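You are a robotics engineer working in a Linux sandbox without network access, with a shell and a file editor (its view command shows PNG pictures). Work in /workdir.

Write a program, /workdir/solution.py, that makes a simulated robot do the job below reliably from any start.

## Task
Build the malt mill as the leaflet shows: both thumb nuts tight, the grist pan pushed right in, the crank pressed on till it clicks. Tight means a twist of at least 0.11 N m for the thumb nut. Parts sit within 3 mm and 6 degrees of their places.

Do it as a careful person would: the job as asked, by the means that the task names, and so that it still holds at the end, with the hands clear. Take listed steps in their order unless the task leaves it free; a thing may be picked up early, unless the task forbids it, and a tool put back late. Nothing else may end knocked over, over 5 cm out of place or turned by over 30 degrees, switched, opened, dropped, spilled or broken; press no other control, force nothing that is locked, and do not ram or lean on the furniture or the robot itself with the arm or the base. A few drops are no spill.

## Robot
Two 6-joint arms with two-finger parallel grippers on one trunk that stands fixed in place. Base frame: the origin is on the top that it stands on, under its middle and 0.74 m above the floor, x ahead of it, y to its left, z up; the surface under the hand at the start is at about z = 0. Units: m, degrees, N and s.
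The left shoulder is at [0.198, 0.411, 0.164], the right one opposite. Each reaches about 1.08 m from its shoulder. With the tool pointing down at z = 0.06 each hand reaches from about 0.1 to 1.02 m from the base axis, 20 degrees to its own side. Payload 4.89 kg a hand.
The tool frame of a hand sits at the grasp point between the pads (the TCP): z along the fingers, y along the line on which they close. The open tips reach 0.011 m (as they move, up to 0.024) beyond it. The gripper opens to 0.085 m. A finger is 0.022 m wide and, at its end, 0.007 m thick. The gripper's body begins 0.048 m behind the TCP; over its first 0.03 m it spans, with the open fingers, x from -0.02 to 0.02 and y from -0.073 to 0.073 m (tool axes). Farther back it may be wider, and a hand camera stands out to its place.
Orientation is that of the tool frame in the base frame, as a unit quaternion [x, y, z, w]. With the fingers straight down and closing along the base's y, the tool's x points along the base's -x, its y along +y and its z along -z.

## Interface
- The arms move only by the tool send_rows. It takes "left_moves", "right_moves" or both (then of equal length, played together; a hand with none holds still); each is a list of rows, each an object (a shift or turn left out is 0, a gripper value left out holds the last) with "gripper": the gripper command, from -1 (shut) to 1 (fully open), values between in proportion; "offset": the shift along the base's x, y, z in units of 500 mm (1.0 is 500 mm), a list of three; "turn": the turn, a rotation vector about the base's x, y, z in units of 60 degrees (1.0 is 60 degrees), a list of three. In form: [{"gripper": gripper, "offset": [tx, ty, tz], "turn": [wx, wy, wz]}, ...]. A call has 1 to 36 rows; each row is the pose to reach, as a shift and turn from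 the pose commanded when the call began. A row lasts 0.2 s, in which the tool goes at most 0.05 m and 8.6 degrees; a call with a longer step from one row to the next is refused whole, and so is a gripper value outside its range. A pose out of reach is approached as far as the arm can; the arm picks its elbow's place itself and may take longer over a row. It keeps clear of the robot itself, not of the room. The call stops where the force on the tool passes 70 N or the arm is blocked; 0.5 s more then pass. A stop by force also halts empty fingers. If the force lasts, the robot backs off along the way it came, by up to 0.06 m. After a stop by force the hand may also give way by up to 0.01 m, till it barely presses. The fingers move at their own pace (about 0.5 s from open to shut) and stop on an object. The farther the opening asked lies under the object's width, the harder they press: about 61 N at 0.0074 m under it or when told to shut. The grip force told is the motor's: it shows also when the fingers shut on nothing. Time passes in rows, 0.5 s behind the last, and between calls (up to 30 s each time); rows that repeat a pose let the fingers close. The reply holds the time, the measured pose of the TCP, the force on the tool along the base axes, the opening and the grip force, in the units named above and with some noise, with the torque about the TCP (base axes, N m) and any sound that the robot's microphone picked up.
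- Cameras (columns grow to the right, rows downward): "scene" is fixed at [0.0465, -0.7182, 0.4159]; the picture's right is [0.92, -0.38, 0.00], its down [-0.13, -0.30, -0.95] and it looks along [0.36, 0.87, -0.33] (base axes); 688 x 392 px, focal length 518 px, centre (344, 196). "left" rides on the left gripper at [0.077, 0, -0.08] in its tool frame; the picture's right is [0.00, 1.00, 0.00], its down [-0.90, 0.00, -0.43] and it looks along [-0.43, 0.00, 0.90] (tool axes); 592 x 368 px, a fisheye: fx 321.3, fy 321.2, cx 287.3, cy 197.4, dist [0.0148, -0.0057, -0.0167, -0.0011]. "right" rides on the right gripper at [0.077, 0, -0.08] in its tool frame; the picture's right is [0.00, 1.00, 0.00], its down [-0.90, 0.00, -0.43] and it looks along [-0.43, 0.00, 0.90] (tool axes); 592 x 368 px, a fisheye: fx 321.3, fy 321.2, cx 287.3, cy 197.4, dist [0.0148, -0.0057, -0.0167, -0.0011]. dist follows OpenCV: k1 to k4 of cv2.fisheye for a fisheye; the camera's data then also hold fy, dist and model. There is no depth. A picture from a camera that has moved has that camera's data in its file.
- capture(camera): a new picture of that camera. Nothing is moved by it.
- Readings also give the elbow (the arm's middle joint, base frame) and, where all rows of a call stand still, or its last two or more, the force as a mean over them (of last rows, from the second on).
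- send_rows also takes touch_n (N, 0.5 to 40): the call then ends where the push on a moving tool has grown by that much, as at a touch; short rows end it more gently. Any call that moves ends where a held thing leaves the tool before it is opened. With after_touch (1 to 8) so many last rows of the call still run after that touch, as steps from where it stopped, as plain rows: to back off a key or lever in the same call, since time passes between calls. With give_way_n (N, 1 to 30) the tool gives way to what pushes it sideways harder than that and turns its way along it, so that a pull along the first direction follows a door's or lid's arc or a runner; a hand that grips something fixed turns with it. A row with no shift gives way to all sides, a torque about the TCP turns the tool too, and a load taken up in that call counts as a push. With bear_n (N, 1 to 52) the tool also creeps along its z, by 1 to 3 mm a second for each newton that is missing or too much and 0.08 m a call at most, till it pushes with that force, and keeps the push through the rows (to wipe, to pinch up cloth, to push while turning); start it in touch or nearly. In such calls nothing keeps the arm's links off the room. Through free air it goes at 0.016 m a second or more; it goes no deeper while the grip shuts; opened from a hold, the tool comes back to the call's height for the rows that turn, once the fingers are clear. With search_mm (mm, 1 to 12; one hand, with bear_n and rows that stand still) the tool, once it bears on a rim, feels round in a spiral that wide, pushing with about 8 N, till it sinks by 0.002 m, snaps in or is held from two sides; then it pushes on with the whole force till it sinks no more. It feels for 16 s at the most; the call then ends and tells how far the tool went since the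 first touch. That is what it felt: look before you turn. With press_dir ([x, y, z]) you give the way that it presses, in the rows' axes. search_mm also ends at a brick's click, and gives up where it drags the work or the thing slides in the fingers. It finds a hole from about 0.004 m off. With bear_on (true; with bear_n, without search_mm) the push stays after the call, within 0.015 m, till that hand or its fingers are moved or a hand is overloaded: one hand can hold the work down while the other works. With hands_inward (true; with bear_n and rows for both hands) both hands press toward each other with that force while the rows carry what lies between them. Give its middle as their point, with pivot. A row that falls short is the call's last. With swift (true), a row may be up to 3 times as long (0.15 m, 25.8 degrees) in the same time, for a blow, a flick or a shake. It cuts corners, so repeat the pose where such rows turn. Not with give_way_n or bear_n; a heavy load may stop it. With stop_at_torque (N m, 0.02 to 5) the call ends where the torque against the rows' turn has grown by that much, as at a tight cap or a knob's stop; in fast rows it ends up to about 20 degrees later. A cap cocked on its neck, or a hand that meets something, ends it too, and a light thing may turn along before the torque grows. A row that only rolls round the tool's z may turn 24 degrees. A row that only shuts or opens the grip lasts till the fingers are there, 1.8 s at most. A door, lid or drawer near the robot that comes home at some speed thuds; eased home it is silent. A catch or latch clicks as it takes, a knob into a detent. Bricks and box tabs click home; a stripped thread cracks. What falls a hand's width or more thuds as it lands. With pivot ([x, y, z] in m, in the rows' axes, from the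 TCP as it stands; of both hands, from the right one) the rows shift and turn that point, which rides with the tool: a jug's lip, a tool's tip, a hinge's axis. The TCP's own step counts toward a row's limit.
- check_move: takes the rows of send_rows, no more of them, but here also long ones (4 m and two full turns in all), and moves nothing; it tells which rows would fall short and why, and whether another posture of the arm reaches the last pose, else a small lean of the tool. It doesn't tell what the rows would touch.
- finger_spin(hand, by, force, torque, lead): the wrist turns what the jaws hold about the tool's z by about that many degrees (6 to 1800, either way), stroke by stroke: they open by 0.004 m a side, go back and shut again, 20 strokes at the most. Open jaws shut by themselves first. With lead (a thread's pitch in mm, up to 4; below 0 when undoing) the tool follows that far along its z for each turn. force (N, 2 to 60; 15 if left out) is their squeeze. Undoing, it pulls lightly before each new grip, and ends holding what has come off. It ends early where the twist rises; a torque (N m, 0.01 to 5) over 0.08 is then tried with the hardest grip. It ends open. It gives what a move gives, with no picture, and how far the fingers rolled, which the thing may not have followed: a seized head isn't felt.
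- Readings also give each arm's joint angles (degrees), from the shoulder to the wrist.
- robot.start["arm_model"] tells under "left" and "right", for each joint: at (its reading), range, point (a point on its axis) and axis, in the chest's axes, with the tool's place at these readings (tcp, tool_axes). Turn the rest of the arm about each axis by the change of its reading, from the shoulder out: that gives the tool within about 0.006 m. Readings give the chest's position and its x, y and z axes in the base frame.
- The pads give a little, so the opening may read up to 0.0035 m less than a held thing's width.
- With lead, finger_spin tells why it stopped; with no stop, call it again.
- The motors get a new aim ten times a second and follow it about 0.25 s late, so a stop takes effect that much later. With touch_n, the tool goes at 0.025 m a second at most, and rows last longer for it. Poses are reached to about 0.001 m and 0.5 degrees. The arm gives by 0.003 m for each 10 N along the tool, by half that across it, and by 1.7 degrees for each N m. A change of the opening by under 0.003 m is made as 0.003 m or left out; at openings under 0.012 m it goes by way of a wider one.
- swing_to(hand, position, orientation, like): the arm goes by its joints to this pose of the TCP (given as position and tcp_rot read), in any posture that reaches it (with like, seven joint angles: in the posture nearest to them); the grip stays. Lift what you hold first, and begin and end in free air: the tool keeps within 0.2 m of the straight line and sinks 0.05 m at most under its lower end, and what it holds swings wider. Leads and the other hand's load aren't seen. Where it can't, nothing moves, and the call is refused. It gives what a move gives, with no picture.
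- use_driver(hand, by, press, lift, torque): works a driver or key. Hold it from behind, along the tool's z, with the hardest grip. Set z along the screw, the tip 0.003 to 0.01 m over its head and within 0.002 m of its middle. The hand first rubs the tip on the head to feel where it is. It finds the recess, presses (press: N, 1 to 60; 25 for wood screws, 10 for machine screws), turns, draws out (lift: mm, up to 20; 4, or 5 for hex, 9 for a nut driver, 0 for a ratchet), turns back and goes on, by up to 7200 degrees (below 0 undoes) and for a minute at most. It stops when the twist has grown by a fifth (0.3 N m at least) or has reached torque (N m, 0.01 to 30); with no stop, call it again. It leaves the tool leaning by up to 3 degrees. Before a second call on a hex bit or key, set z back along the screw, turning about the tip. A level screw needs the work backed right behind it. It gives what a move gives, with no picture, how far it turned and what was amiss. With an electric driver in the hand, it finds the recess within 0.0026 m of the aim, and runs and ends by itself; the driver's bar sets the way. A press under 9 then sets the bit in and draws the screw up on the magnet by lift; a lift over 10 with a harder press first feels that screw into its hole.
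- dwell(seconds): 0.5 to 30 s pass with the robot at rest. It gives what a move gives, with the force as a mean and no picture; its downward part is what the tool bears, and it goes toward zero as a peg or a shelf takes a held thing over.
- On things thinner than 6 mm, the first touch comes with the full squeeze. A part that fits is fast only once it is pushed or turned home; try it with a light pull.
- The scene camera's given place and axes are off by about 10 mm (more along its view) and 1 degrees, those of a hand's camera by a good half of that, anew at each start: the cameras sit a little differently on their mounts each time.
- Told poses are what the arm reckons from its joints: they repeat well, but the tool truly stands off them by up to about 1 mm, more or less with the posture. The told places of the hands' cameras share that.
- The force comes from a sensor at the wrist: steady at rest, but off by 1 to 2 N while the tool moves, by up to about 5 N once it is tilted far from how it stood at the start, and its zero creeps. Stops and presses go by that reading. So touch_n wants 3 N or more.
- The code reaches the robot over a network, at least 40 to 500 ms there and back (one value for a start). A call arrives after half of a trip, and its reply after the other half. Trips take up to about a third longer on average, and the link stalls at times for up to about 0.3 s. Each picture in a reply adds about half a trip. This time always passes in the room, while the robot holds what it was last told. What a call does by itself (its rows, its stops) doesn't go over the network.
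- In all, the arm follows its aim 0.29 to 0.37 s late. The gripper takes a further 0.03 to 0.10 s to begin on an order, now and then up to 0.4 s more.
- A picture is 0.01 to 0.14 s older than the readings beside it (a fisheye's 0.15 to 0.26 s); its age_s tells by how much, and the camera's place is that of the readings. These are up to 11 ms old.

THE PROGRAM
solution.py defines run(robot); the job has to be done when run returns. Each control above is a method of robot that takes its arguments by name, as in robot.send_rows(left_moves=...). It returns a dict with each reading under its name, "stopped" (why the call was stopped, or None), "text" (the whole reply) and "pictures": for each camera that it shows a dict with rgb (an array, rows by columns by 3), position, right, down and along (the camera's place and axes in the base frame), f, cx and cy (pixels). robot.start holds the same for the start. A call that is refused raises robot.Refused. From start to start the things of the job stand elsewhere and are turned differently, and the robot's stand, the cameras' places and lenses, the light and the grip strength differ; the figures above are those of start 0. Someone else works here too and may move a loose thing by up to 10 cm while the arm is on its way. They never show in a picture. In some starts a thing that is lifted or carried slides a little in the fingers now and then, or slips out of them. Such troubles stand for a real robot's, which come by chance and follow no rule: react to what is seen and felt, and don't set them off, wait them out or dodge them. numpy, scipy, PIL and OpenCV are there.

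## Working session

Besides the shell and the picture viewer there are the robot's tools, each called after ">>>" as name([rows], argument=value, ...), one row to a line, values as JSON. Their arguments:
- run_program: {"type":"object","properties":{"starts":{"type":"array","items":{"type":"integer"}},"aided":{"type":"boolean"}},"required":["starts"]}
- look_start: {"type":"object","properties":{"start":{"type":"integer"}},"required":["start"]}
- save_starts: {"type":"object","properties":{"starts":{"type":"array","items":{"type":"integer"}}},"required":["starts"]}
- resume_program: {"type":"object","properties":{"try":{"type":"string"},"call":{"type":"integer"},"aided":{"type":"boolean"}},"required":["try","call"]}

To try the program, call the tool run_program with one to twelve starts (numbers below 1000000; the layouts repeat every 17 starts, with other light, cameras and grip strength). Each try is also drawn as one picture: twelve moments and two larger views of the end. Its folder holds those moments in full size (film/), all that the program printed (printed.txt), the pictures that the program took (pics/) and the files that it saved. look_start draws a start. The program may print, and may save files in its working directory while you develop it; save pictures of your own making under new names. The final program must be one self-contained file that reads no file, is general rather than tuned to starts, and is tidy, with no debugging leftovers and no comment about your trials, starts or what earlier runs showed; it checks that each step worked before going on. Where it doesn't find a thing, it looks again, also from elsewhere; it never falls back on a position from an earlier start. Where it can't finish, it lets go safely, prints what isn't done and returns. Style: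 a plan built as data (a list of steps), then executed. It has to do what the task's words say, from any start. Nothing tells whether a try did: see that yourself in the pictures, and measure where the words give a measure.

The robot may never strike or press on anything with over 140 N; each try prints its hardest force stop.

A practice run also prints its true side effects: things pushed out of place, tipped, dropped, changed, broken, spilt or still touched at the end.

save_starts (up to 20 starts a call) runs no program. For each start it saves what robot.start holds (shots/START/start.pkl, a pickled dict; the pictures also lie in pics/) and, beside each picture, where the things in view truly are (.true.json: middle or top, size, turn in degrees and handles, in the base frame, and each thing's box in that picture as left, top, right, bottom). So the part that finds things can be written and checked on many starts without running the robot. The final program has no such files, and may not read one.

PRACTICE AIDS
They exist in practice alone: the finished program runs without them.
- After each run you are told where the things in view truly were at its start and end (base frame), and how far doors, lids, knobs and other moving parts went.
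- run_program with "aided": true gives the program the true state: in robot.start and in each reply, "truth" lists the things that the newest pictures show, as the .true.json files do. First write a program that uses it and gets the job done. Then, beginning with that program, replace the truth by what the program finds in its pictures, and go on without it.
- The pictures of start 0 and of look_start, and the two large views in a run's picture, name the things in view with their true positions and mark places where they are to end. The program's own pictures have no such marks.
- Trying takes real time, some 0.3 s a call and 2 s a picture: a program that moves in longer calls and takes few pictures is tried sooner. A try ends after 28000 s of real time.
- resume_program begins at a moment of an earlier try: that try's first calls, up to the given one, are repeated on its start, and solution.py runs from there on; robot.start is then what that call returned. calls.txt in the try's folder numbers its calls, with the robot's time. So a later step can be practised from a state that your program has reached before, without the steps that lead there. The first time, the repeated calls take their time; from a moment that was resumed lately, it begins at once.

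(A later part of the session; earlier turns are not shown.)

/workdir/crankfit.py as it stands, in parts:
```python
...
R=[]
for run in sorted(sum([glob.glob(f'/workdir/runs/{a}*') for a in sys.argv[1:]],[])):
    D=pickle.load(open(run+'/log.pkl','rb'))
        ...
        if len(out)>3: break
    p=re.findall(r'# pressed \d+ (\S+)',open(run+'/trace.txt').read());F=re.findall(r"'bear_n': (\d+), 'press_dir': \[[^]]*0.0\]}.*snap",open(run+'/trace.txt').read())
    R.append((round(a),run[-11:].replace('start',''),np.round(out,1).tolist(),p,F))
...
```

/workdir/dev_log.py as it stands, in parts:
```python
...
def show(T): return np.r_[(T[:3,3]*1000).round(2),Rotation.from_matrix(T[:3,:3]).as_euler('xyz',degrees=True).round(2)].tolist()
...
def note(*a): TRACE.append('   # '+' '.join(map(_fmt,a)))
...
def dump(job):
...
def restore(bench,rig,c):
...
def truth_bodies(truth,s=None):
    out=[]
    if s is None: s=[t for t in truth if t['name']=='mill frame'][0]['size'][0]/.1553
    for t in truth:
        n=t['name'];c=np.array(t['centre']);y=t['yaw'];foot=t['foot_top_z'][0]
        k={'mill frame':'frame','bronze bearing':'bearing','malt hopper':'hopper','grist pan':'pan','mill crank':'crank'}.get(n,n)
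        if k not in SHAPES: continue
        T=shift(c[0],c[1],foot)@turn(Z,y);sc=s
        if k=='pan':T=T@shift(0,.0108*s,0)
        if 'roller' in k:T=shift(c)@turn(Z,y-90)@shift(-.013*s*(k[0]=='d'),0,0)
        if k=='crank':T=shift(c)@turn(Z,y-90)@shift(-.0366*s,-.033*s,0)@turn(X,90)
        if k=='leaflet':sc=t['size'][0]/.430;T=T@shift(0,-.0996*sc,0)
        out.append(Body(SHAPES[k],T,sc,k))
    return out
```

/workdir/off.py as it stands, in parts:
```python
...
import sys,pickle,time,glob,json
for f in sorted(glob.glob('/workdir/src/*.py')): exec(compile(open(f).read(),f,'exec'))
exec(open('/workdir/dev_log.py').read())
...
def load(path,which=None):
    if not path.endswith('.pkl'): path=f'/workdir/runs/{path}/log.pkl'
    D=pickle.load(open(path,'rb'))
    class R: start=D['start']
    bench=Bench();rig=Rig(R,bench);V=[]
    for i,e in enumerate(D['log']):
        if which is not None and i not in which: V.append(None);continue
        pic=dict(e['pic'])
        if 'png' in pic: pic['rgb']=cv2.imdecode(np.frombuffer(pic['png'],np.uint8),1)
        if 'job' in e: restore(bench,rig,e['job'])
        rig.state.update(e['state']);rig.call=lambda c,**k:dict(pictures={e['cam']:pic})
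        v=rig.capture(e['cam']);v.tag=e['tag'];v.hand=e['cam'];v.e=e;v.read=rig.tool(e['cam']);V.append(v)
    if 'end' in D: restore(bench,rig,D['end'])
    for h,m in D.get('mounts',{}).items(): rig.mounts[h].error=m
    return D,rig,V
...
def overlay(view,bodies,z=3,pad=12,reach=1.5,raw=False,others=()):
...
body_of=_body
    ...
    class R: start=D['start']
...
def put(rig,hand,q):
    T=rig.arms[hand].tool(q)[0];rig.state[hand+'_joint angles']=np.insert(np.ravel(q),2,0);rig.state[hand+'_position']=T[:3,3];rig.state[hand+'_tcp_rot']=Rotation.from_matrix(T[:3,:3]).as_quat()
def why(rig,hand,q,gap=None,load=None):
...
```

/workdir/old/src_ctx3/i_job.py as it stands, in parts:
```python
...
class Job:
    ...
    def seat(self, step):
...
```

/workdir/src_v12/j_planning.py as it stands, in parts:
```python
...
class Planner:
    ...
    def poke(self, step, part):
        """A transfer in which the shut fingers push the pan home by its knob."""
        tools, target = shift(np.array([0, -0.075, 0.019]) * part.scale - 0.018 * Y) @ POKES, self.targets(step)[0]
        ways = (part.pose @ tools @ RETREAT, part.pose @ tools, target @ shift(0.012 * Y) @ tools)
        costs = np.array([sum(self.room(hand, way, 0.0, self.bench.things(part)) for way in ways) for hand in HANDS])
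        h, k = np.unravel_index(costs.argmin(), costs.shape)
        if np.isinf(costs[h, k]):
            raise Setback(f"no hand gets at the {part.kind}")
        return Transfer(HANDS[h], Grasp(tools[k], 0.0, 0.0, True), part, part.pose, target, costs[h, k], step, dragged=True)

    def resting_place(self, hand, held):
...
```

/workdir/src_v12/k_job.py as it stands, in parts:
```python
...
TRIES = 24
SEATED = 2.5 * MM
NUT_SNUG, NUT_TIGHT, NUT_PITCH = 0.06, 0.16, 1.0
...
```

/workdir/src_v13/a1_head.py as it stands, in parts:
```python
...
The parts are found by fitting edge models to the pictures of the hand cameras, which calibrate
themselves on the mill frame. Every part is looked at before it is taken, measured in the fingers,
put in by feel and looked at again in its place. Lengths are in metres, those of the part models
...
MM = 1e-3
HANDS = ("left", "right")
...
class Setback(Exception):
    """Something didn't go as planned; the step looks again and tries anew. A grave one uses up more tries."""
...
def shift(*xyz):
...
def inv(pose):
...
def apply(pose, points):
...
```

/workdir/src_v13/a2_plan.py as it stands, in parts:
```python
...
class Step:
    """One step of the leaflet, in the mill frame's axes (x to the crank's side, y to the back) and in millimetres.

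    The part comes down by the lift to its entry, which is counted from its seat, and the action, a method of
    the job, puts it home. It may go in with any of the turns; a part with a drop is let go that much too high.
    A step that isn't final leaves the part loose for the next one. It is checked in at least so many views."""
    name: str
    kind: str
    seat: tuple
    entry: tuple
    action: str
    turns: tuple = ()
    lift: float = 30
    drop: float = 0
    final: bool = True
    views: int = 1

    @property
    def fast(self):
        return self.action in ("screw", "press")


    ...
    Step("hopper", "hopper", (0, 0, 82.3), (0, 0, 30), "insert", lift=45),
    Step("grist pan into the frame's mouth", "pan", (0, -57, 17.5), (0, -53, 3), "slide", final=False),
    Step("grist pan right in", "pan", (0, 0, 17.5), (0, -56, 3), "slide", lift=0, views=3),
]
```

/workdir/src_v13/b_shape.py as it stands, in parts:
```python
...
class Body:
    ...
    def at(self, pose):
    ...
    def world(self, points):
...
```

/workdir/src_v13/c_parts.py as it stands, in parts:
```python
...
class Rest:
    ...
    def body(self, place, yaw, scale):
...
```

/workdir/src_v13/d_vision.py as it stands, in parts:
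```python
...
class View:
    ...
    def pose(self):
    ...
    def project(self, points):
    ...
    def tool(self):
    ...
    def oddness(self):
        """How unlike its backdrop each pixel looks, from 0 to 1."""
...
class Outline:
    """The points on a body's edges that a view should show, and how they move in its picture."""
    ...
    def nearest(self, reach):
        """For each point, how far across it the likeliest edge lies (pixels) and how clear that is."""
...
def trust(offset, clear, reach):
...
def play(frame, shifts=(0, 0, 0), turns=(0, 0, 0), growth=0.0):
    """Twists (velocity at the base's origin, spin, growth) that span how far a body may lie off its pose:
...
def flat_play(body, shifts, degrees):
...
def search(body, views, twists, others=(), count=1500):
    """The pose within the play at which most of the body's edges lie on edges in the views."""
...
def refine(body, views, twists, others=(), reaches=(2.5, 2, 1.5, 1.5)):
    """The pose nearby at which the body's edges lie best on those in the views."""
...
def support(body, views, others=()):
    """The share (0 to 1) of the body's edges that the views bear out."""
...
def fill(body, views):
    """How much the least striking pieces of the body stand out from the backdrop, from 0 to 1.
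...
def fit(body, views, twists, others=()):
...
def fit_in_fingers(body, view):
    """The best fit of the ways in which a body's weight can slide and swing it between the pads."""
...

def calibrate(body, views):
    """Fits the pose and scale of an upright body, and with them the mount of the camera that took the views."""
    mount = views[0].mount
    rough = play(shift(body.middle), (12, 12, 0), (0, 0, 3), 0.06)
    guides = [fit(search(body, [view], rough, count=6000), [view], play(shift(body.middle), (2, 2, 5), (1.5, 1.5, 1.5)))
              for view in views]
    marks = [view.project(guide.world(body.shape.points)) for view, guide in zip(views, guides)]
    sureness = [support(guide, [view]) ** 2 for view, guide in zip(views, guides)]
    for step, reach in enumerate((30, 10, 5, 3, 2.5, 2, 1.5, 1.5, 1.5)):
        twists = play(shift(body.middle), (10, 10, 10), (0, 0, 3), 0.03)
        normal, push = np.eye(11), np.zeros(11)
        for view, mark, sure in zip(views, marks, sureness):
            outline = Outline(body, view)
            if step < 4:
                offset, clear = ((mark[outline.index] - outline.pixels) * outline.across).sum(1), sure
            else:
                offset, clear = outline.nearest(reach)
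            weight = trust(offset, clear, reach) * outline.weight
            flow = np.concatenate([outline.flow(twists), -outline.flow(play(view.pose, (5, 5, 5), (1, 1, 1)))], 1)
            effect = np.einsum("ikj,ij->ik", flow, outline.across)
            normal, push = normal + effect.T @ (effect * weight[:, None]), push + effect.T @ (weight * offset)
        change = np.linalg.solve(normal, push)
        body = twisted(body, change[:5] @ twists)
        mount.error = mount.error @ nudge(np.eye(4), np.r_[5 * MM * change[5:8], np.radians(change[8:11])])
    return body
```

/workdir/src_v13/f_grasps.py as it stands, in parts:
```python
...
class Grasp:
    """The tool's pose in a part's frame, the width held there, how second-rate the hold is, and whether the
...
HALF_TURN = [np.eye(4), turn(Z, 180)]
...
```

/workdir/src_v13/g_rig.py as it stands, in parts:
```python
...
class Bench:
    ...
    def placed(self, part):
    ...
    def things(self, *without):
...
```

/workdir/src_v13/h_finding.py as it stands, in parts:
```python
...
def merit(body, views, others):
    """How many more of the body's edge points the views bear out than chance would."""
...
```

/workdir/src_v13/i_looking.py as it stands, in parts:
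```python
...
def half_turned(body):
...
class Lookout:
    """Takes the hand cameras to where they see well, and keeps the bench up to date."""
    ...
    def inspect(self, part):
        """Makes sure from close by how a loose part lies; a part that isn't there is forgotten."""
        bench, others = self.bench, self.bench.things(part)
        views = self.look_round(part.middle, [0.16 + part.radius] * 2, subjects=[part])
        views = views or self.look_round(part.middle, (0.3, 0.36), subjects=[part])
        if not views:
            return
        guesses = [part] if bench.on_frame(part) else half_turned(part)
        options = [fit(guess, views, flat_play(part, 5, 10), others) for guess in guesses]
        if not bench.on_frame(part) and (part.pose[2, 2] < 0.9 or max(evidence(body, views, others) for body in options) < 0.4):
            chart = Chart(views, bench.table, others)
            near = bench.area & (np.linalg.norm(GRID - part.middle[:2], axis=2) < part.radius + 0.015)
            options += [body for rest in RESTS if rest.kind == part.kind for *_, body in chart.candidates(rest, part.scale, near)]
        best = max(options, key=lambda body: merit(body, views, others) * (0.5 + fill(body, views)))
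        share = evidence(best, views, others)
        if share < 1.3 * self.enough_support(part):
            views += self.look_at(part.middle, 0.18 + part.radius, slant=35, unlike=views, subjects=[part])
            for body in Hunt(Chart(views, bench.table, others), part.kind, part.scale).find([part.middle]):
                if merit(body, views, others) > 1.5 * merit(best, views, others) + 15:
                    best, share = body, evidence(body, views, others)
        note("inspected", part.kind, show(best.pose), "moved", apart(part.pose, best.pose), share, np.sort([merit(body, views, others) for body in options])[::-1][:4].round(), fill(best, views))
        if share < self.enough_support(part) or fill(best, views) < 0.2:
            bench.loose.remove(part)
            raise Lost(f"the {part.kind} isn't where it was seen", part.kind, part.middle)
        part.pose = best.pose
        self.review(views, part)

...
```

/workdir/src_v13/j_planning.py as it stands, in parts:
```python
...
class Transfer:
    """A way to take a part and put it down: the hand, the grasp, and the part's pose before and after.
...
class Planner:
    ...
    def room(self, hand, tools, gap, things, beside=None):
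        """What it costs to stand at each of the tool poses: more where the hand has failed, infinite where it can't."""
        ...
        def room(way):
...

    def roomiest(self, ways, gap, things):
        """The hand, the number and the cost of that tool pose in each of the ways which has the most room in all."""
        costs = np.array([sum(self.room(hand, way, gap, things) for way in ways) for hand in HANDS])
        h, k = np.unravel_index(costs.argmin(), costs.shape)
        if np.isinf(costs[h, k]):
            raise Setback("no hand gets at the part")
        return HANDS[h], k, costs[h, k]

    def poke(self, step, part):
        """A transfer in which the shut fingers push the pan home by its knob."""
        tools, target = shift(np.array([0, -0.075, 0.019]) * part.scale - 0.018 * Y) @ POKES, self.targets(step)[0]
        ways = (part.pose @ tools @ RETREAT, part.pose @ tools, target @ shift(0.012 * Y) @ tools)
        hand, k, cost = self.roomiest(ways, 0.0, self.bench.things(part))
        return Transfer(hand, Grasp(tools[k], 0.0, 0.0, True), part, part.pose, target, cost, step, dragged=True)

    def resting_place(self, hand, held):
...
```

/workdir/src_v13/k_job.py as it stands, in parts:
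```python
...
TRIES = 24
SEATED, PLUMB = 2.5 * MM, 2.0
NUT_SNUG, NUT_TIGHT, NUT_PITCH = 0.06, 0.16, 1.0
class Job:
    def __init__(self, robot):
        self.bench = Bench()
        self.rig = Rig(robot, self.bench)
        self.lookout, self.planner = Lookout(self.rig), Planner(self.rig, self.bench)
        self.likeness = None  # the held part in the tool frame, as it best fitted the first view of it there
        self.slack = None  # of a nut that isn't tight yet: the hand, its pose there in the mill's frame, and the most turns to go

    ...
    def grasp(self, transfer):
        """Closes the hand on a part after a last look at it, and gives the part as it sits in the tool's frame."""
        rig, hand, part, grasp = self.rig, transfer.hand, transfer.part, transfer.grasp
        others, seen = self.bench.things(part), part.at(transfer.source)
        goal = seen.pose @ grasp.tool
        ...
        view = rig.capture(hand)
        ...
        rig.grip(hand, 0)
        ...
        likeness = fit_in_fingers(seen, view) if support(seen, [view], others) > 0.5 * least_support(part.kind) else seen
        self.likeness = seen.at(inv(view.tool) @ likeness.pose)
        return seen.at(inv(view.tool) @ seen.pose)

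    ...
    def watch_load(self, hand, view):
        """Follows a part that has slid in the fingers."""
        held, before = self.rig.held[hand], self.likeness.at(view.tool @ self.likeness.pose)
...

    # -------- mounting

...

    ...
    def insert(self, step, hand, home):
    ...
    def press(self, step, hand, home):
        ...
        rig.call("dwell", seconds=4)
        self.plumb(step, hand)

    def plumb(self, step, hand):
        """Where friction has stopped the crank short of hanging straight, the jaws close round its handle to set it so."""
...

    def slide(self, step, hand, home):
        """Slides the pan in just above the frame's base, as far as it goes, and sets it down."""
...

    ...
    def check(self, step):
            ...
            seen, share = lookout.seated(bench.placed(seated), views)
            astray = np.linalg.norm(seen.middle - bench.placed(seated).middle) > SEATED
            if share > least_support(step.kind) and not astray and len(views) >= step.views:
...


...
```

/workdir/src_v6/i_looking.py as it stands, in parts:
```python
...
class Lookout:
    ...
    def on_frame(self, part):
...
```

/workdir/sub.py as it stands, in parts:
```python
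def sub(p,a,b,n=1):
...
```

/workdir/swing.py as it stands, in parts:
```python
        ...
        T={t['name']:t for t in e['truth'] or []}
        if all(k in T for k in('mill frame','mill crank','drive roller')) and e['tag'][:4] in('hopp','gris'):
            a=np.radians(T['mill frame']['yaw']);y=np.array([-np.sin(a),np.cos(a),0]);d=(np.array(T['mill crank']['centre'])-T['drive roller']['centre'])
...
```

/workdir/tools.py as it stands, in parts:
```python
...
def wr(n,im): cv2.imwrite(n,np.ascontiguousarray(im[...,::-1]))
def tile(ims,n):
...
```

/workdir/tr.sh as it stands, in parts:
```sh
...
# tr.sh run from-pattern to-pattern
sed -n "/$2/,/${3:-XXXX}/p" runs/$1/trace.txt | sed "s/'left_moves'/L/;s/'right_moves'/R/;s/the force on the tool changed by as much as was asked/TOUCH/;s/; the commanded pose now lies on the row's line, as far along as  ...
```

```bash
cd /workdir; cat > pantrace.py <<'EOF'
# the last pan slide in the frame's axes
import sys,re; sys.path.insert(0,'/workdir')
from off import *
for run in sorted(sum([glob.glob(f'/workdir/runs/{a}*') for a in sys.argv[1:]],[])):
    D=pickle.load(open(run+'/log.pkl','rb'));L=open(run+'/trace.txt').read().split('\n')
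    idx=[i for i,e in enumerate(D['log']) if 'grist pan right in' in e['job']['mounted'] and any(D['log'][i-1]['job']['held'].values())]
    for i in idx:
        a,b=[next(k for k,l in enumerate(L) if l.endswith(f'[{j}]') and 'capture' in l) for j in (i-1,i)]
        F=D['log'][i]['job']['frame'][1];out=run[-11:].replace('start','')
        for l in L[a:b]:
            m=re.search(r'} (\[.*?\]) F(\[.*?\])',l)
            if m: p=apply(inv(F),np.array(eval(m[1]))/1e3)*1e3;f=np.array(eval(m[2]))@F[:3,:3];out+=f" {'B' if 'bear' in l else 'T' if 'touch' in l else ''}({p[0]:.1f},{p[1]:.0f} F{f[0]:.0f},{f[1]:.0f})"
        T=D['log'][i]['truth'];Ft=[t for t in T if t['name']=='mill frame'][0];P=[t for t in T if t['name']=='grist pan'][0]
        print(out,'| F',(apply(inv(F),np.array(Ft['centre']))[:2]*1e3).round(1),'P',(apply(inv(F),np.array(P['centre']))[0]*1e3).round(1))
EOF
python pantrace.py 047 046 045
```

```text
045_68 (-1.1,-132 F-0,-1) T(0.3,-76 F-1,-2) T(0.5,-76 F-1,-1) (0.5,-76 F-1,-1) (0.3,-94 F-0,-1) | F [0.1 0.4] P 0.1
045_71 (-0.2,-138 F1,-1) T(-0.6,-77 F1,-1) T(-0.6,-77 F1,-0) (-0.5,-77 F1,-0) (-0.8,-95 F2,0) | F [-0.5 -0.4] P -0.5
045_71 (0.4,-137 F1,0) T(0.4,-84 F1,-1) T(0.1,-83 F1,-1) T(-0.3,-82 F1,-0) (-0.2,-83 F1,-0) (0.0,-100 F1,0) | F [-0.5  1.8] P -1.4
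045_74 (0.5,-131 F1,-0) T(0.0,-76 F-0,-1) T(-0.1,-76 F0,-0) (0.1,-76 F0,-0) (-0.2,-93 F-0,-0) | F [ 0.3 -0.9] P -0.8
045_75 (0.0,-129 F2,0) T(0.4,-73 F1,-1) T(0.6,-73 F1,0) (0.6,-73 F1,0) (0.2,-90 F2,0) | F [-0.3  0.1] P 1.5
045_76 (0.6,-138 F-0,2) T(0.2,-78 F1,1) T(0.1,-78 F1,2) (0.0,-78 F0,2) (-0.6,-95 F1,2) | F [-0.2 -0. ] P 0.5
045_79 (-0.2,-127 F-0,2) T(0.8,-73 F-1,2) T(0.8,-73 F-1,2) (0.8,-73 F-1,2) (1.1,-91 F-1,2) | F [-0.7 -0.4] P -0.1
045_82 (-0.2,-127 F-1,-0) T(-0.1,-73 F-1,-1) T(0.0,-73 F-1,-1) (0.0,-73 F-1,-0) (0.6,-90 F-1,-0) | F [-0.4 -0.3] P -0.2
045_84 (0.2,-135 F1,-0) T(0.1,-77 F1,-1) T(0.4,-77 F2,-1) (-0.4,-77 F2,-0) (0.5,-95 F1,0) | F [-0.5 -0.3] P 0.8
046_69 (0.5,-136 F1,-0) T(-0.5,-78 F1,-1) T(-0.5,-78 F1,0) B(-0.5,-78 F-2,-7) (-0.4,-78 F0,-0) (-0.3,-93 F0,-0) | F [-0.2 -0.3] P -1.0
046_70 (0.1,-133 F-2,3) T(-0.2,-76 F-0,1) T(-0.0,-76 F-0,2) B(0.8,-75 F1,-4) (1.1,-75 F1,3) (0.7,-91 F1,3) | F [-0.7 -0.2] P 1.9
046_70 (0.3,-133 F1,3) T(0.4,-79 F1,1) T(-0.1,-79 F0,2) B(-0.5,-78 F-0,-5) (-0.5,-78 F0,3) (0.3,-94 F1,3) | F [-0.8 -0.2] P -1.2
046_72 (0.3,-136 F-0,0) T(-1.3,-76 F0,0) T(-1.3,-77 F-1,1) B(-1.1,-76 F-1,-3) (-1.0,-75 F-0,0) (-1.5,-93 F0,0) | F [-0.5  0.7] P -0.9
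046_77 (-0.3,-134 F-1,-2) T(0.6,-77 F-0,-3) T(0.4,-77 F-0,-2) B(0.7,-76 F1,-5) (0.7,-75 F1,-2) (0.5,-92 F0,-2) | F [ 0.5 -0.4] P 1.7
046_88 (-0.3,-138 F-0,-0) T(0.5,-77 F-0,-2) T(0.4,-77 F-0,-1) B(0.0,-76 F-1,-4) (0.1,-76 F-0,-0) (1.1,-93 F-1,-0) | F [0.7 0.2] P -0.5
046_92 (0.6,-129 F-2,0) T(0.3,-74 F-2,-0) T(-0.3,-74 F-2,0) B(0.1,-72 F-2,-2) (0.6,-72 F-1,-0) (-0.4,-89 F-1,0) | F [-0.5  0.6] P 2.1
047_70 (0.3,-133 F1,3) T(0.7,-78 F1,1) T(0.2,-78 F1,3) B(-0.2,-78 F-0,-4) (-0.1,-78 F1,3) (-0.3,-93 F1,3) | F [-1.  -0.7] P -0.1
047_78 (0.0,-136 F1,0) T(0.2,-78 F1,-2) T(0.6,-78 F2,0) (2.9,-77 F-0,-2) B(2.8,-77 F-2,-4) (2.8,-77 F1,-1) (4.0,-94 F2,-1) | F [ 0.4 -0.7] P 2.7
047_80 (-0.1,-130 F-0,-0) T(-0.4,-74 F-1,-1) T(-0.1,-74 F-1,-1) B(-0.0,-74 F-0,-5) (-0.0,-73 F-1,-2) (0.4,-90 F-1,-1) | F [-0.2 -0.8] P -2.4
047_81 (-0.2,-135 F1,0) T(-0.2,-76 F1,0) T(-0.2,-76 F1,0) B(-0.7,-76 F1,-6) (-0.7,-76 F1,0) (-0.5,-91 F1,0) | F [-0.7  1.2] P -1.1
047_83 (0.2,-135 F-1,1) T(-0.1,-77 F-0,-0) T(0.4,-77 F-0,0) B(0.6,-77 F-1,-6) (0.7,-77 F-0,1) (1.1,-93 F-0,0) | F [-0.4  0.1] P 0.3
047_92 (0.5,-130 F-2,-0) T(0.1,-73 F-2,0) T(-0.2,-73 F-2,-0) (3.0,-73 F-2,0) B(3.3,-71 F-3,-6) (3.3,-71 F-2,1) (3.5,-87 F-1,0) | F [-0.   1.1] P 3.6
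047_92 (-0.6,-128 F-1,1) T(-1.7,-73 F-1,0) T(-1.7,-73 F-2,0) B(-1.1,-72 F-3,-5) (-1.0,-72 F-2,0) (-0.9,-87 F-2,1) | F [1.2 0.3] P -1.2
```

```bash
cd /workdir && cat > slid3.py <<'EOF'
# every SLID: how far the part's middle sank by the fit, and truly
import sys,re; sys.path.insert(0,'/workdir')
from off import *
N={'bearing':'bronze bearing','hopper':'malt hopper','pan':'grist pan','crank':'mill crank'};R=[]
for run in sorted(sum([glob.glob(f'/workdir/runs/{a}*') for a in sys.argv[1:]],[])):
    D=pickle.load(open(run+'/log.pkl','rb'))
    def inhand(i,kind,near):
        e=D['log'][i];h=e['cam'];tool=shift(e['state'][h+'_position']);tool[:3,:3]=Rotation.from_quat(e['state'][h+'_tcp_rot']).as_matrix()
        C=[apply(inv(tool),np.array(t['centre'])) for t in e['truth'] or [] if t['name']==N.get(kind,kind)]
        return tool,min(C,key=np.linalg.norm) if C else np.full(3,np.nan)
    for l in open(run+'/trace.txt'):
        if ' capture ' in l: i=int(l.split('[')[1].split(']')[0])
        if '# held' in l: i0=i
        m=re.match(r'   # load (\[.*?\]) (\S+) (\S+) SLID',l)
        if m:
            c=eval(m[1]);ch=shift(np.array(c[:3])/1e3);ch[:3,:3]=Rotation.from_euler('xyz',c[3:],degrees=True).as_matrix()
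            e=D['log'][i];H=body_of(e['job']['held'][e['cam']]);tool,p1=inhand(i,H.kind,0);_,p0=inhand(i0,H.kind,0)
            d=apply(ch,H.middle)-H.middle
            R.append((H.kind,round((tool[:3,:3]@d)[2]*1e3,1),'true',round((tool[:3,:3]@(p1-p0))[2]*1e3,1),'rot',c[4],'ratio',round(float(m[3])/float(m[2]),1),run[-11:].replace('start','')))
for r in sorted(R):
    if r[0]!='pan' or r[1]>-1: print(*r)
print(sum(r[0]=='pan' for r in R),'pans')
EOF
python slid3.py 040 044 045 046 047
```

```text
bearing -3.8 true -3.3 rot 0.1 ratio 3.8 040_57
bearing -3.7 true -2.1 rot 1.73 ratio 3.6 045_79
bearing -3.3 true -2.0 rot 0.49 ratio 2.1 045_82
bearing -3.1 true -2.7 rot 0.65 ratio 3.6 047_92
bearing -2.8 true -2.7 rot 0.02 ratio 1.8 045_82
bearing -2.7 true -1.6 rot 1.42 ratio 5.6 047_80
bearing -2.3 true -2.6 rot 0.19 ratio 2.2 044_67
bearing -2.1 true -2.6 rot 0.53 ratio 3.4 044_65
bearing -1.9 true -1.2 rot 1.11 ratio 3.2 044_66
bearing -1.7 true -1.7 rot -5.89 ratio 1.6 045_82
bearing -1.4 true -1.5 rot -0.45 ratio 4.7 044_64
bearing -1.4 true -1.4 rot 0.39 ratio 6.2 047_92
bearing -1.1 true -2.5 rot 2.59 ratio 3.7 046_92
bearing -0.3 true -0.3 rot 0.2 ratio 1.7 045_71
bearing 5.6 true -1.3 rot 11.43 ratio 2.1 045_82
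crank -6.7 true 0.1 rot 4.13 ratio 2.2 047_81
crank -5.4 true 0.4 rot 9.31 ratio 1.7 045_75
drive roller -2.1 true -1.0 rot 0.41 ratio 1.7 045_84
drive roller -1.7 true -1.4 rot 0.14 ratio 2.2 046_92
drive roller -1.0 true 0.5 rot -0.05 ratio 1.6 047_92
hopper -9.3 true -11.8 rot 0.89 ratio 3.4 045_71
hopper -7.3 true -8.3 rot -0.55 ratio 4.1 044_64
hopper -4.3 true -3.8 rot -0.02 ratio 2.2 045_82
hopper -3.8 true -12.5 rot -1.42 ratio 1.6 045_71
hopper -0.8 true -0.3 rot -3.13 ratio 2.4 045_74
idle roller -4.3 true -3.4 rot -0.72 ratio 2.3 044_73
idle roller -3.1 true -2.3 rot 0.3 ratio 2.2 047_81
idle roller -2.6 true -0.7 rot -1.94 ratio 1.7 040_56
idle roller -2.0 true -2.0 rot -0.27 ratio 1.6 044_66
idle roller 2.0 true 0.2 rot 1.59 ratio 1.6 047_81
idle roller 2.1 true 0.1 rot 1.51 ratio 1.5 047_83
keeper bar -2.5 true -2.4 rot -1.48 ratio 5.0 045_76
keeper bar -2.1 true -3.1 rot 0.39 ratio 2.9 040_56
pan -0.2 true -3.1 rot 2.31 ratio 1.7 047_80
pan -0.1 true 0.3 rot -0.36 ratio 2.7 045_76
pan 1.4 true 0.5 rot 0.34 ratio 1.9 045_82
pan 1.5 true -0.1 rot -0.28 ratio 1.7 044_61
pan 2.9 true 0.7 rot -1.87 ratio 1.7 044_64
pan 3.0 true -1.2 rot -3.06 ratio 2.0 046_92
pan 4.7 true -0.4 rot -7.5 ratio 1.9 044_73
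thumb nut 0.9 true 2.5 rot -1.6 ratio 23.7 040_56
thumb nut 1.3 true 1.5 rot 1.1 ratio 15.9 045_76
thumb nut 2.0 true 3.2 rot -0.69 ratio 11.2 045_71
11 pans
```

```bash
cd /workdir && for r in 047_start81 045_start75; do sed -n '/# transfer crank/,/# pressed/p' runs/$r/trace.txt | sed "s/'left_moves'/L/;s/'right_moves'/R/;s/the force on the tool changed by as much as was asked.*/TOUCH/;s/'//g;s/, /,/g" | grep -E "#|capture|bear" | cut -c1-200; done; python - <<'EOF'
import sys; sys.path.insert(0,'/workdir')
from off import *
import re
ims=[]
for run in ('047_start81','045_start75'):
    L=open(f'runs/{run}/trace.txt').read().split('\n');on=False
    for l in L:
        if '# transfer crank' in l: on=True
        if ' capture ' in l: i=int(l.split('[')[1].split(']')[0])
        if on and '# held' in l: i0=i
        if on and 'SLID' in l: break
    D,rig,V=load(run,[i0,i]);h=V[i].hand
    for j in (i0,i):
        H=body_of(D['log'][i]['job']['held'][h]);ims.append(overlay(V[j],[H.at(V[j].tool@H.pose)],z=480))
    H=body_of(D['log'][i+1]['job']['held'][h]);ims.append(overlay(V[i],[H.at(V[i].tool@H.pose)],z=480))
wr('v/crank_slid.png',tile(ims,3))
EOF
```

```text
   # transfer crank left crank 4.181 tilt 20.0 20.0 
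428 capture left [140]
430 capture left [141]
   # seen [-0.28,-0.0,0.27,0.0,-0.1,-0.0] 0.623 0.9700000286102295
433 capture left [142]
   # held [-0.72,0.11,0.29,-0.18,-0.12,-0.09] 0.098 gap 6.0 5.2
436 capture left [143]
   # load [-3.48,-0.59,6.05,0.3,4.13,0.45] 0.125 0.275 SLID
   # frame [0.85,0.26,0.37,0.0,0.0,-0.17] 0.599
438 capture left [144]
   # load [3.51,-0.32,-4.73,0.49,-3.48,-0.4] 0.35 0.542 
   # frame [0.13,-0.34,-0.0,0.0,0.0,0.04] 0.554
441 capture left [145]
   # load [0.39,-0.38,-7.54,0.15,-12.26,-0.15] 0.353 0.491 
   # frame [1.31,0.09,0.03,0.0,0.0,0.18] 0.57
   # off [12.09,0.09,0.14]
444 t1270.2  {L: 4,bear_n: 8,press_dir: [-0.589,0.808,-0.0],search_mm: 3} [361.6,-58.5,110.7] F[2.2,-1.1,-1.9] gap6.0 g94.3 {heard: snap,stopped in row 4 (left hand): it sank and bears again,or is hel
   # off [-4.13,-0.09,-2.66]
   # off [-4.13,-0.09,-2.66]
   # pressed 52 -4.129 snap
   # transfer crank right crank 4.534 tilt 20.0 20.0 
480 capture right [154]
482 capture right [155]
   # seen [0.51,0.0,0.1,0.0,0.09,0.0] 0.459 0.9570000171661377
485 capture right [156]
   # held [-0.22,-0.47,-0.54,0.17,-0.24,-0.2] 0.29 gap 5.6 4.923
489 capture right [157]
   # load [-3.0,0.24,3.01,-0.39,10.39,0.09] 0.33 0.496 
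   # frame [-0.05,0.81,0.2,0.0,0.0,-0.15] 0.529
491 capture right [158]
   # load [-2.73,0.23,3.76,-0.28,8.03,0.15] 0.328 0.491 
   # frame [0.14,0.04,-0.06,0.0,0.0,0.04] 0.607
495 capture right [159]
   # load [-3.41,0.32,4.71,-0.3,9.31,0.16] 0.285 0.487 SLID
   # frame [-0.01,0.03,0.1,0.0,0.0,-0.04] 0.594
   # off [0.54,-0.67,0.13]
   # off [0.54,-0.67,0.13]
498 t1606.6  {R: 4,bear_n: 8,press_dir: [0.011,-1.0,-0.0]} [176.2,-23.0,110.0] F[1.1,8.0,-1.3] gap5.6 g76.2
499 t1608.1  {R: 4,bear_n: 14,press_dir: [0.011,-1.0,-0.0]} [176.2,-24.2,110.3] F[2.5,10.6,-1.2] gap5.6 g75.4 {heard: snap}
   # off [-1.16,-0.55,0.63]
   # pressed 52 -1.159 snapTraceback (most recent call last):
  File "<stdin>", line 15, in <module>
AttributeError: 'NoneType' object has no attribute 'at'
```

View /workdir/v/crank_slid.png

```text
The path /workdir/v/crank_slid.png does not exist. Please provide a valid path.
```

```bash
cd /workdir && python - <<'EOF'
import sys; sys.path.insert(0,'/workdir')
from off import *
ims=[]
for run,idx in (('047_start81',[142,143,145]),('045_start75',[156,157,159])):
    D,rig,V=load(run,idx);h=V[idx[0]].hand
    H=body_of(D['log'][idx[1]]['job']['held'][h])
    for j in idx: ims.append(overlay(V[j],[H.at(V[j].tool@H.pose)],z=480))
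wr('v/crank_slid.png',tile(ims,3))
EOF
```

```text
(no output)
```

View /workdir/v/crank_slid.png

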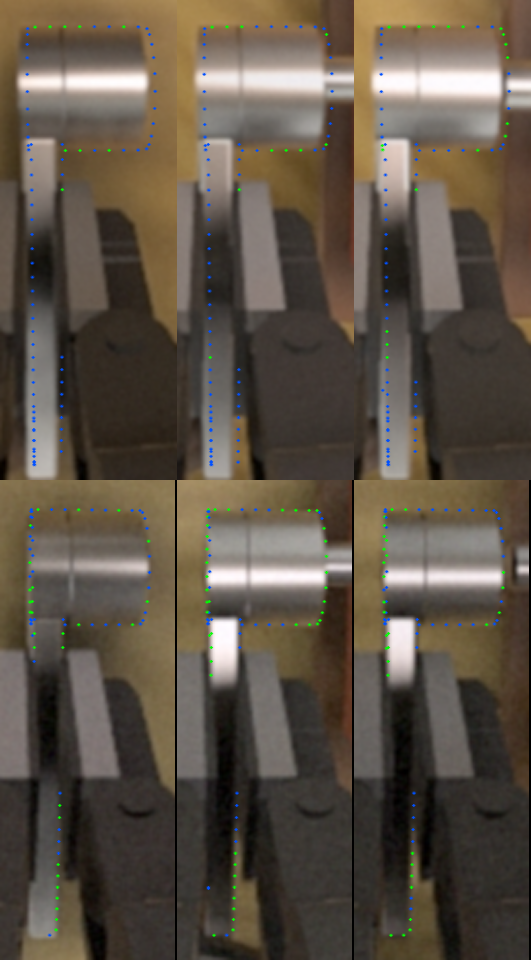

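```bash
cd /workdir && cat > slid4.py <<'EOF'
# every look at a load: share of the first view's edges that recur on the same pixels, against the true slide
import sys,re; sys.path.insert(0,'/workdir')
from off import *
N={'bearing':'bronze bearing','hopper':'malt hopper','pan':'grist pan','crank':'mill crank'};R=[]
def recur(H,v0,v1,reach=3,tol=.6):
    o=Outline(H.at(v0.tool@H.pose),v0);a,ca=o.nearest(reach)
    o.pixels=o.pixels+o.across*a[:,None];o.view=v1;b,cb=o.nearest(2)
    w=o.weight*ca
    return w@trust(b,cb,2)/(w@ca+1)
for run in sorted(sum([glob.glob(f'/workdir/runs/{a}*') for a in sys.argv[1:]],[])):
    ev=[]
    for l in open(run+'/trace.txt'):
        if ' capture ' in l: i=int(l.split('[')[1].split(']')[0])
        if '# held' in l: i0=i
        m=re.match(r'   # load (\[.*?\]) (\S+) (\S+) ?(SLID)?',l)
        if m:
            ev.append((i0,i,float(m[3])/max(1e-3,float(m[2])),bool(m[4])))
            if m[4]: i0=i
    D,rig,V=load(run+'/log.pkl',{j for e in ev for j in e[:2]})
    def inhand(i,kind):
        C=[apply(inv(V[i].read),np.array(t['centre'])) for t in D['log'][i]['truth'] or [] if t['name']==N.get(kind,kind)]
        return min(C,key=np.linalg.norm) if C else np.full(3,np.nan)
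    for i0,i,ratio,slid in ev:
        H=body_of(D['log'][i]['job']['held'][V[i].hand])
        R.append(dict(run=run[-11:].replace('start',''),i0=i0,i=i,kind=H.kind,ratio=ratio,slid=slid,true=np.linalg.norm(inhand(i,H.kind)-inhand(i0,H.kind))*1e3,rec=recur(H,V[i0],V[i])))
pickle.dump(R,open('/tmp/slid4.pkl','wb'))
for r in sorted(R,key=lambda r:r['rec']):
    if r['slid']: print(f"{r['kind'][:5]} t{r['true']:.1f} r{r['ratio']:.1f} rec{r['rec']:.2f}",end=' | ')
print()
for k in sorted({r['kind'] for r in R}): print(k,np.percentile([r['rec'] for r in R if r['kind']==k and not r['slid'] and r['true']<1.5],(0,2,10,50)).round(2))
print('missed:',[f"{r['run']}:{r['i']} {r['kind'][:5]} t{r['true']:.1f} r{r['ratio']:.1f} rec{r['rec']:.2f}" for r in R if not r['slid'] and r['true']>2.2])
EOF
python slid4.py 040 044 045 046 047
```

```text
thumb t2.6 r23.7 rec0.02 | thumb t1.7 r15.9 rec0.03 | thumb t3.2 r11.2 rec0.04 | hoppe t8.3 r4.1 rec0.08 | hoppe t11.9 r3.4 rec0.10 | keepe t2.4 r5.0 rec0.10 | pan t6.8 r3.6 rec0.11 | beari t1.7 r5.6 rec0.11 | beari t2.7 r3.7 rec0.12 | beari t2.0 r2.1 rec0.13 | beari t2.6 r3.4 rec0.13 | pan t3.6 r3.3 rec0.15 | hoppe t3.5 r2.4 rec0.17 | pan t6.2 r2.0 rec0.18 | beari t2.8 r3.6 rec0.19 | beari t1.6 r4.7 rec0.19 | hoppe t3.9 r2.2 rec0.19 | idle  t3.0 r2.2 rec0.19 | beari t1.2 r3.2 rec0.20 | drive t2.6 r2.2 rec0.20 | idle  t3.5 r2.3 rec0.21 | beari t1.4 r6.2 rec0.21 | keepe t3.2 r2.9 rec0.22 | idle  t2.2 r1.6 rec0.24 | beari t2.1 r2.1 rec0.24 | beari t2.8 r2.2 rec0.26 | drive t1.6 r1.7 rec0.29 | drive t1.7 r1.6 rec0.31 | beari t2.7 r1.8 rec0.34 | beari t3.3 r3.8 rec0.39 | beari t2.2 r3.6 rec0.39 | crank t0.5 r1.7 rec0.39 | idle  t0.8 r1.7 rec0.40 | beari t0.8 r1.7 rec0.43 | pan t1.3 r2.0 rec0.45 | pan t3.1 r1.7 rec0.47 | pan t0.5 r1.9 rec0.47 | pan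 t0.8 r1.9 rec0.48 | pan t0.3 r2.7 rec0.50 | pan t0.3 r1.6 rec0.53 | idle  t1.1 r1.6 rec0.54 | crank t0.6 r2.2 rec0.54 | hoppe t1.7 r1.6 rec0.56 | idle  t0.8 r1.5 rec0.58 | pan t0.7 r1.7 rec0.59 | pan t1.4 r1.7 rec0.59 | beari t0.5 r1.6 rec0.72 | 
bearing [0.35 0.42 0.55 0.74]
crank [0.21 0.35 0.43 0.56]
drive roller [0.31 0.34 0.41 0.55]
hopper [0.24 0.33 0.47 0.66]
idle roller [0.35 0.43 0.48 0.59]
keeper bar [0.31 0.42 0.59 0.72]
pan [0.37 0.38 0.43 0.71]
thumb nut [0.36 0.44 0.63 0.77]
missed: ['044_66:78 idle  t2.3 r1.5 rec0.19', '046_88:140 thumb t2.4 r1.0 rec0.75', '047_81:175 pan t2.7 r1.1 rec0.66', '047_92:161 crank t2.5 r1.1 rec0.54', '047_92:162 crank t2.4 r1.2 rec0.60']
```

```bash
cd /workdir && python - <<'EOF'
import pickle
R=pickle.load(open('/tmp/slid4.pkl','rb'))
print(len(R),[f"{r['kind'][:5]} t{r['true']:.1f} r{r['ratio']:.2f} rec{r['rec']:.2f}" for r in R if not r['slid'] and r['rec']<.36])
EOF
cat > e_.py <<'EOF'
from sub import sub, cut
import re
sub('d_vision.py','''def calibrate(body, views):''','''def unmoved(body, before, after):
    """The share of the edges round a body in one view that recur on the same pixels of another."""
    outline = Outline(body, before)
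    offset, clear = outline.nearest(3)
    outline.view, outline.pixels, weight = after, outline.pixels + outline.across * offset[:, None], outline.weight * clear
    return weight @ trust(*outline.nearest(2), 2) / (weight @ clear + 1)


def calibrate(body, views):''')
sub('k_job.py','''        self.likeness = None  # the held part in the tool frame, as it best fitted the first view of it there
''','''        self.likeness = None  # a view of the held part, and the part in the tool frame as it best fitted that
''')
sub('k_job.py','''        self.likeness = seen.at(inv(view.tool) @ likeness.pose)
''','''        self.likeness = view, seen.at(inv(view.tool) @ likeness.pose)
''')
s=open('src/k_job.py').read()
a=s.index('        """Follows a part that has slid in the fingers."""');b=s.index('    # -------- mounting')
s=s[:a]+'''        """Follows a part that has slid in the fingers; where its edges seem unmoved, that takes a far better fit."""
        held, (earlier, likeness) = self.rig.held[hand], self.likeness
        before = likeness.at(view.tool @ likeness.pose)
        still, slid = refine(before, [view], play(view.tool, (0.2, 0.2, 0.2), (0.3, 0.3, 0.3))), fit_in_fingers(before, view)
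        better = 3 if unmoved(likeness.at(earlier.tool @ likeness.pose), earlier, view) > 0.35 else 1.5
        change = inv(view.tool) @ slid.pose @ inv(likeness.pose)
        note("load", show(change), support(still, [view]), support(slid, [view]), "SLID" * int(support(slid, [view]) > better * support(still, [view])), better)
        if support(slid, [view]) > better * support(still, [view]):
            held.pose, self.likeness = change @ held.pose, (view, likeness.at(change @ likeness.pose))

'''+s[b:]
a=s.index('        self.plumb(step, hand)\n');b=s.index('    def slide(self, step, hand, home)')
s=s[:a]+'\n'+s[b:]
s=s.replace('SEATED, PLUMB = 2.5 * MM, 2.0','SEATED = 2.5 * MM')
s=s.replace('bench.placed(seated).middle) > SEATED','bench.placed(seated).middle) > step.tolerance * MM')
open('src/k_job.py','w').write(s)
s=open('src/f_grasps.py').read();s=re.sub(r'CRANK_HANDLE = .*\n','',s);open('src/f_grasps.py','w').write(s)
sub('a2_plan.py','''It is checked in at least so many views."""''','''In the end, at least so many views have to
    show the part within the tolerance of its seat."""''')
sub('a2_plan.py','''    views: int = 1
''','''    views: int = 1
    tolerance: float = 2.5
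''')
sub('a2_plan.py','lift=0, views=3)','lift=0, views=3, tolerance=2)')
sub('j_planning.py','''    def roomiest(self, ways, gap, things):
        """The hand, the number and the cost of that tool pose in each of the ways which has the most room in all."""
        costs = np.array([sum(self.room(hand, way, gap, things) for way in ways) for hand in HANDS])
        h, k = np.unravel_index(costs.argmin(), costs.shape)
        if np.isinf(costs[h, k]):
            raise Setback("no hand gets at the part")
        return HANDS[h], k, costs[h, k]

''','')
sub('j_planning.py','''        hand, k, cost = self.roomiest(ways, 0.0, self.bench.things(part))
        return Transfer(hand, Grasp(tools[k], 0.0, 0.0, True), part, part.pose, target, cost, step, dragged=True)
''','''        costs = np.array([sum(self.room(hand, way, 0.0, self.bench.things(part)) for way in ways) for hand in HANDS])
        h, k = np.unravel_index(costs.argmin(), costs.shape)
        if np.isinf(costs[h, k]):
            raise Setback("no hand gets at the pan")
        return Transfer(HANDS[h], Grasp(tools[k], 0.0, 0.0, True), part, part.pose, target, costs[h, k], step, dragged=True)
''')
EOF
python e_.py && grep -n -B4 -A3 'seconds=4' src/k_job.py; sed -n "/== grist pan into/,/transfer pan right/p" runs/047_start81/trace.txt | sed "s/'left_moves'/L/;s/'right_moves'/R/;s/'//g;s/, /,/g" | grep -v candidate | cut -c1-230 | head -40
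```

```text
970 ['drive t0.5 r1.12 rec0.31', 'crank t0.9 r1.28 rec0.33', 'crank t0.5 r1.35 rec0.21', 'beari t0.5 r1.23 rec0.35', 'keepe t1.2 r1.01 rec0.31', 'idle  t2.3 r1.49 rec0.19', 'keepe t1.9 r1.41 rec0.33', 'hoppe t1.2 r1.03 rec0.34', 'hoppe t1.1 r1.07 rec0.34', 'beari t0.6 r1.15 rec0.36', 'drive t1.9 r1.31 rec0.34', 'drive t1.4 r1.18 rec0.33', 'hoppe t0.5 r1.03 rec0.33', 'hoppe t0.9 r1.07 rec0.24', 'crank t0.4 r1.15 rec0.35', 'idle  t0.6 r1.02 rec0.35']
384-        finally:
385-            rig.line(helper, backstop)
386-        self.release(step, hand)
387-        self.let_go(hand, 0.02)
388:        rig.call("dwell", seconds=4)
389-
390-    def slide(self, step, hand, home):
391-        """Slides the pan in just above the frame's base, as far as it goes, and sets it down."""
   # == grist pan into the frames mouth cp15 call 490 real 1276
491 t1363.5  {L: 20} [-202.5,726.1,366.5] F[0.4,1.0,-0.7] gap20.0 g0.0
492 t1367.1  {R: 14} [331.1,368.4,148.6] F[0.0,-0.3,-0.5] gap12.9 g0.0
493 capture right [160]
494 t1380.1  {R: 36} [429.6,-447.9,612.6] F[0.3,1.2,0.3] gap12.9 g0.1
495 t1383.1  {R: 11} [388.6,-654.7,365.9] F[0.4,0.9,0.1] gap12.9 g0.1
496 t1389.3  {L: 27} [303.6,346.5,612.6] F[0.4,0.5,-1.4] gap20.0 g0.2
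497 t1397.4  {R: 36} [536.1,171.0,363.8] F[0.5,0.4,-0.4] gap12.9 g0.1
498 t1400.6  {R: 12} [307.5,418.9,156.9] F[0.6,0.5,-0.1] gap12.9 g0.1
499 capture right [161]
   # inspected pan [313.82,404.01,-9.58,0.0,0.0,-155.47] moved [0.001,0.007] 0.448 [176.0,158.0] 0.984000027179718
   # transfer pan left grist pan into the frames mouth 6.895 tilt 15.0 15.0 
500 t1409.5  {R: 36} [523.4,-361.6,346.4] F[0.6,0.7,-1.0] gap12.9 g0.1
501 t1415.3  {R: 25} [387.9,-654.4,367.0] F[0.2,1.0,0.4] gap12.9 g0.0
502 t1419.8  {L: 17} [308.2,482.0,131.9] F[1.0,0.7,-0.2] gap31.3 g0.0
503 capture left [162]
504 t1423.2  {L: 5,touch_n: 9} [278.6,482.2,84.3] F[0.5,0.2,0.4] gap30.8 g0.0
505 capture left [163]
   # seen [-0.78,-1.14,0.0,0.0,0.0,1.61] 0.334 0.9900000095367432
506 t1426.3  {L: 10,touch_n: 7} [281.1,473.3,45.2] F[0.3,0.8,0.1] gap30.8 g0.0 {left hand out of reach,approached as far as the arm can: "row 9 (row 9: the arm would meet the robots body; short by 0.006 m and 0.0 degrees)"}
507 t1428.0  {L: 5} [278.4,477.8,65.6] F[0.1,0.9,-0.4] gap30.8 g0.1
   # SETBACK the left arm fell short
   # == grist pan into the frames mouth cp16 call 507 real 1322
508 t1430.3  {L: 4,touch_n: 10} [274.9,485.5,99.6] F[0.9,0.1,-0.8] gap31.3 g0.0
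509 t1435.7  {L: 22} [308.3,419.5,156.4] F[0.6,0.5,-0.9] gap31.3 g0.7
510 capture left [164]
511 t1440.5  {L: 18} [304.8,346.7,613.3] F[0.8,1.0,-2.0] gap31.3 g0.0
512 t1448.7  {R: 36} [455.7,24.2,521.1] F[0.8,0.8,-0.1] gap12.9 g0.1
513 t1452.8  {R: 17} [308.7,409.7,157.7] F[0.5,0.2,-0.1] gap12.9 g0.1
514 capture right [165]
515 t1463.6  {R: 11} [367.1,381.2,161.8] F[0.3,1.1,-1.0] gap12.9 g0.0
516 capture right [166]
   # hunted [312.75,404.34,-10.76,-0.13,-0.53,-155.47] 0.341 160.352 3 -1.697
   # inspected pan [313.66,404.33,-9.58,0.0,0.0,24.52] moved [0.0,179.988] 0.28 [125.0,100.0,98.0,93.0] 0.9819999933242798
   # transfer pan right grist pan into the frames mouth 1.084 tilt 7.5 7.5 
   # == grist pan into the frames mouth cp17 call 524 real 1368
525 t1481.3  {R: 7} [321.0,389.6,157.2] F[0.7,0.6,-0.2] gap30.8 g0.2
526 capture right [169]
527 t1485.3  {R: 14} [314.2,391.7,156.7] F[0.4,0.5,0.2] gap30.8 g0.1
528 capture right [170]
```

```bash
cd /workdir && cat > e_.py <<'EOF'
from sub import sub, cut
sub('k_job.py','> 0.35 else 1.5','> 0.35 else 1.45')
sub('i_looking.py','''        guesses = [part] if bench.on_frame(part) else half_turned(part)
        options = [fit(guess, views, flat_play(part, 5, 10), others) for guess in guesses]
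''','''        ways = HALF_TURN[:1] if bench.on_frame(part) else HALF_TURN
        fits = [fit(part.at(part.pose @ way), views, flat_play(part, 5, 10), others) for way in ways]
        options = [body.at(body.pose @ way) for body in fits for way in ways]
''')
EOF
python e_.py && python - <<'EOF'
import sys,re; sys.path.insert(0,'/workdir')
from off import *
# replay all pan / drive roller / crank inspections of the last runs
N={'pan':'grist pan','crank':'mill crank'};bad=0;n=0
for run in sorted(glob.glob('runs/04[67]*')):
    pics=[];ev=[]
    for l in open(run+'/trace.txt'):
        if ' capture ' in l: pics.append(int(l.split('[')[1].split(']')[0]))
        if '# ==' in l or '# transfer' in l: pics=[]
        m=re.match(r'   # inspected (pan|drive roller|crank) (\[.*?\])',l)
        if m and 2<=len(pics)<=3: ev.append((m[1],list(pics),eval(m[2])))
    D,rig,V=load(run+'/log.pkl',sum([e[1] for e in ev],[]));b=rig.bench;L=Lookout(rig)
    for k,idx,old in ev:
        restore(b,rig,D['log'][idx[0]]['job']);part=[p for p in b.loose if p.kind==k][0]
        if b.on_frame(part): continue
        L.look_round=lambda *a,**o:[V[i] for i in idx[:2]];L.look_at=lambda *a,**o:[V[i] for i in idx[2:]];TRACE.clear()
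        try: L.inspect(part)
        except Setback as e: print(run,k,e);continue
        n+=1;new=show(part.pose)
        if abs((new[5]-old[5]+180)%360-180)>2 or np.linalg.norm(np.subtract(new,old)[:3])>1.5: print(run,k,old,[t for t in TRACE if 'inspected' in t])
print(n)
EOF
```

```text
44
```

```bash
cd /workdir && python - <<'EOF'
import sys,re; sys.path.insert(0,'/workdir')
from off import *
idx=[164,165,166]
D,rig,V=load('047_start81',idx);b=rig.bench;restore(b,rig,D['log'][164]['job']);part=[p for p in b.loose if p.kind=='pan'][0];oth=b.things(part)
vs=[V[i] for i in idx[:2]]
fits=[fit(part.at(part.pose@w),vs,flat_play(part,5,10),oth) for w in HALF_TURN];ims=[]
for f in fits:
    for w in HALF_TURN:
        o=f.at(f.pose@w);print(show(o.pose),round(merit(o,vs,oth)),[round(merit(o,[v],oth)) for v in vs],round(fill(o,vs),2),[np.mean([v.oddness[tuple(v.project(o.world(o.shape.cores[1])).round().astype(int).T[::-1])].mean()]).round(2) for v in vs])
    ims+=[overlay(v,[f],z=420) for v in vs]
wr('v/panflip.png',tile(ims,2))
EOF
```

```text
[313.64, 404.32, -9.58, 0.0, 0.0, -155.41] 77 [-23, 99] 0.99 [np.float32(1.0), np.float32(0.99)]
[313.64, 404.32, -9.58, 0.0, 0.0, 24.59] 67 [-23, 90] 0.99 [np.float32(0.79), np.float32(0.3)]
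[313.62, 404.35, -9.58, 0.0, 0.0, 24.46] 67 [-23, 90] 0.99 [np.float32(0.77), np.float32(0.31)]
[313.62, 404.35, -9.58, 0.0, 0.0, -155.54] 76 [-23, 99] 0.99 [np.float32(1.0), np.float32(0.99)]
```

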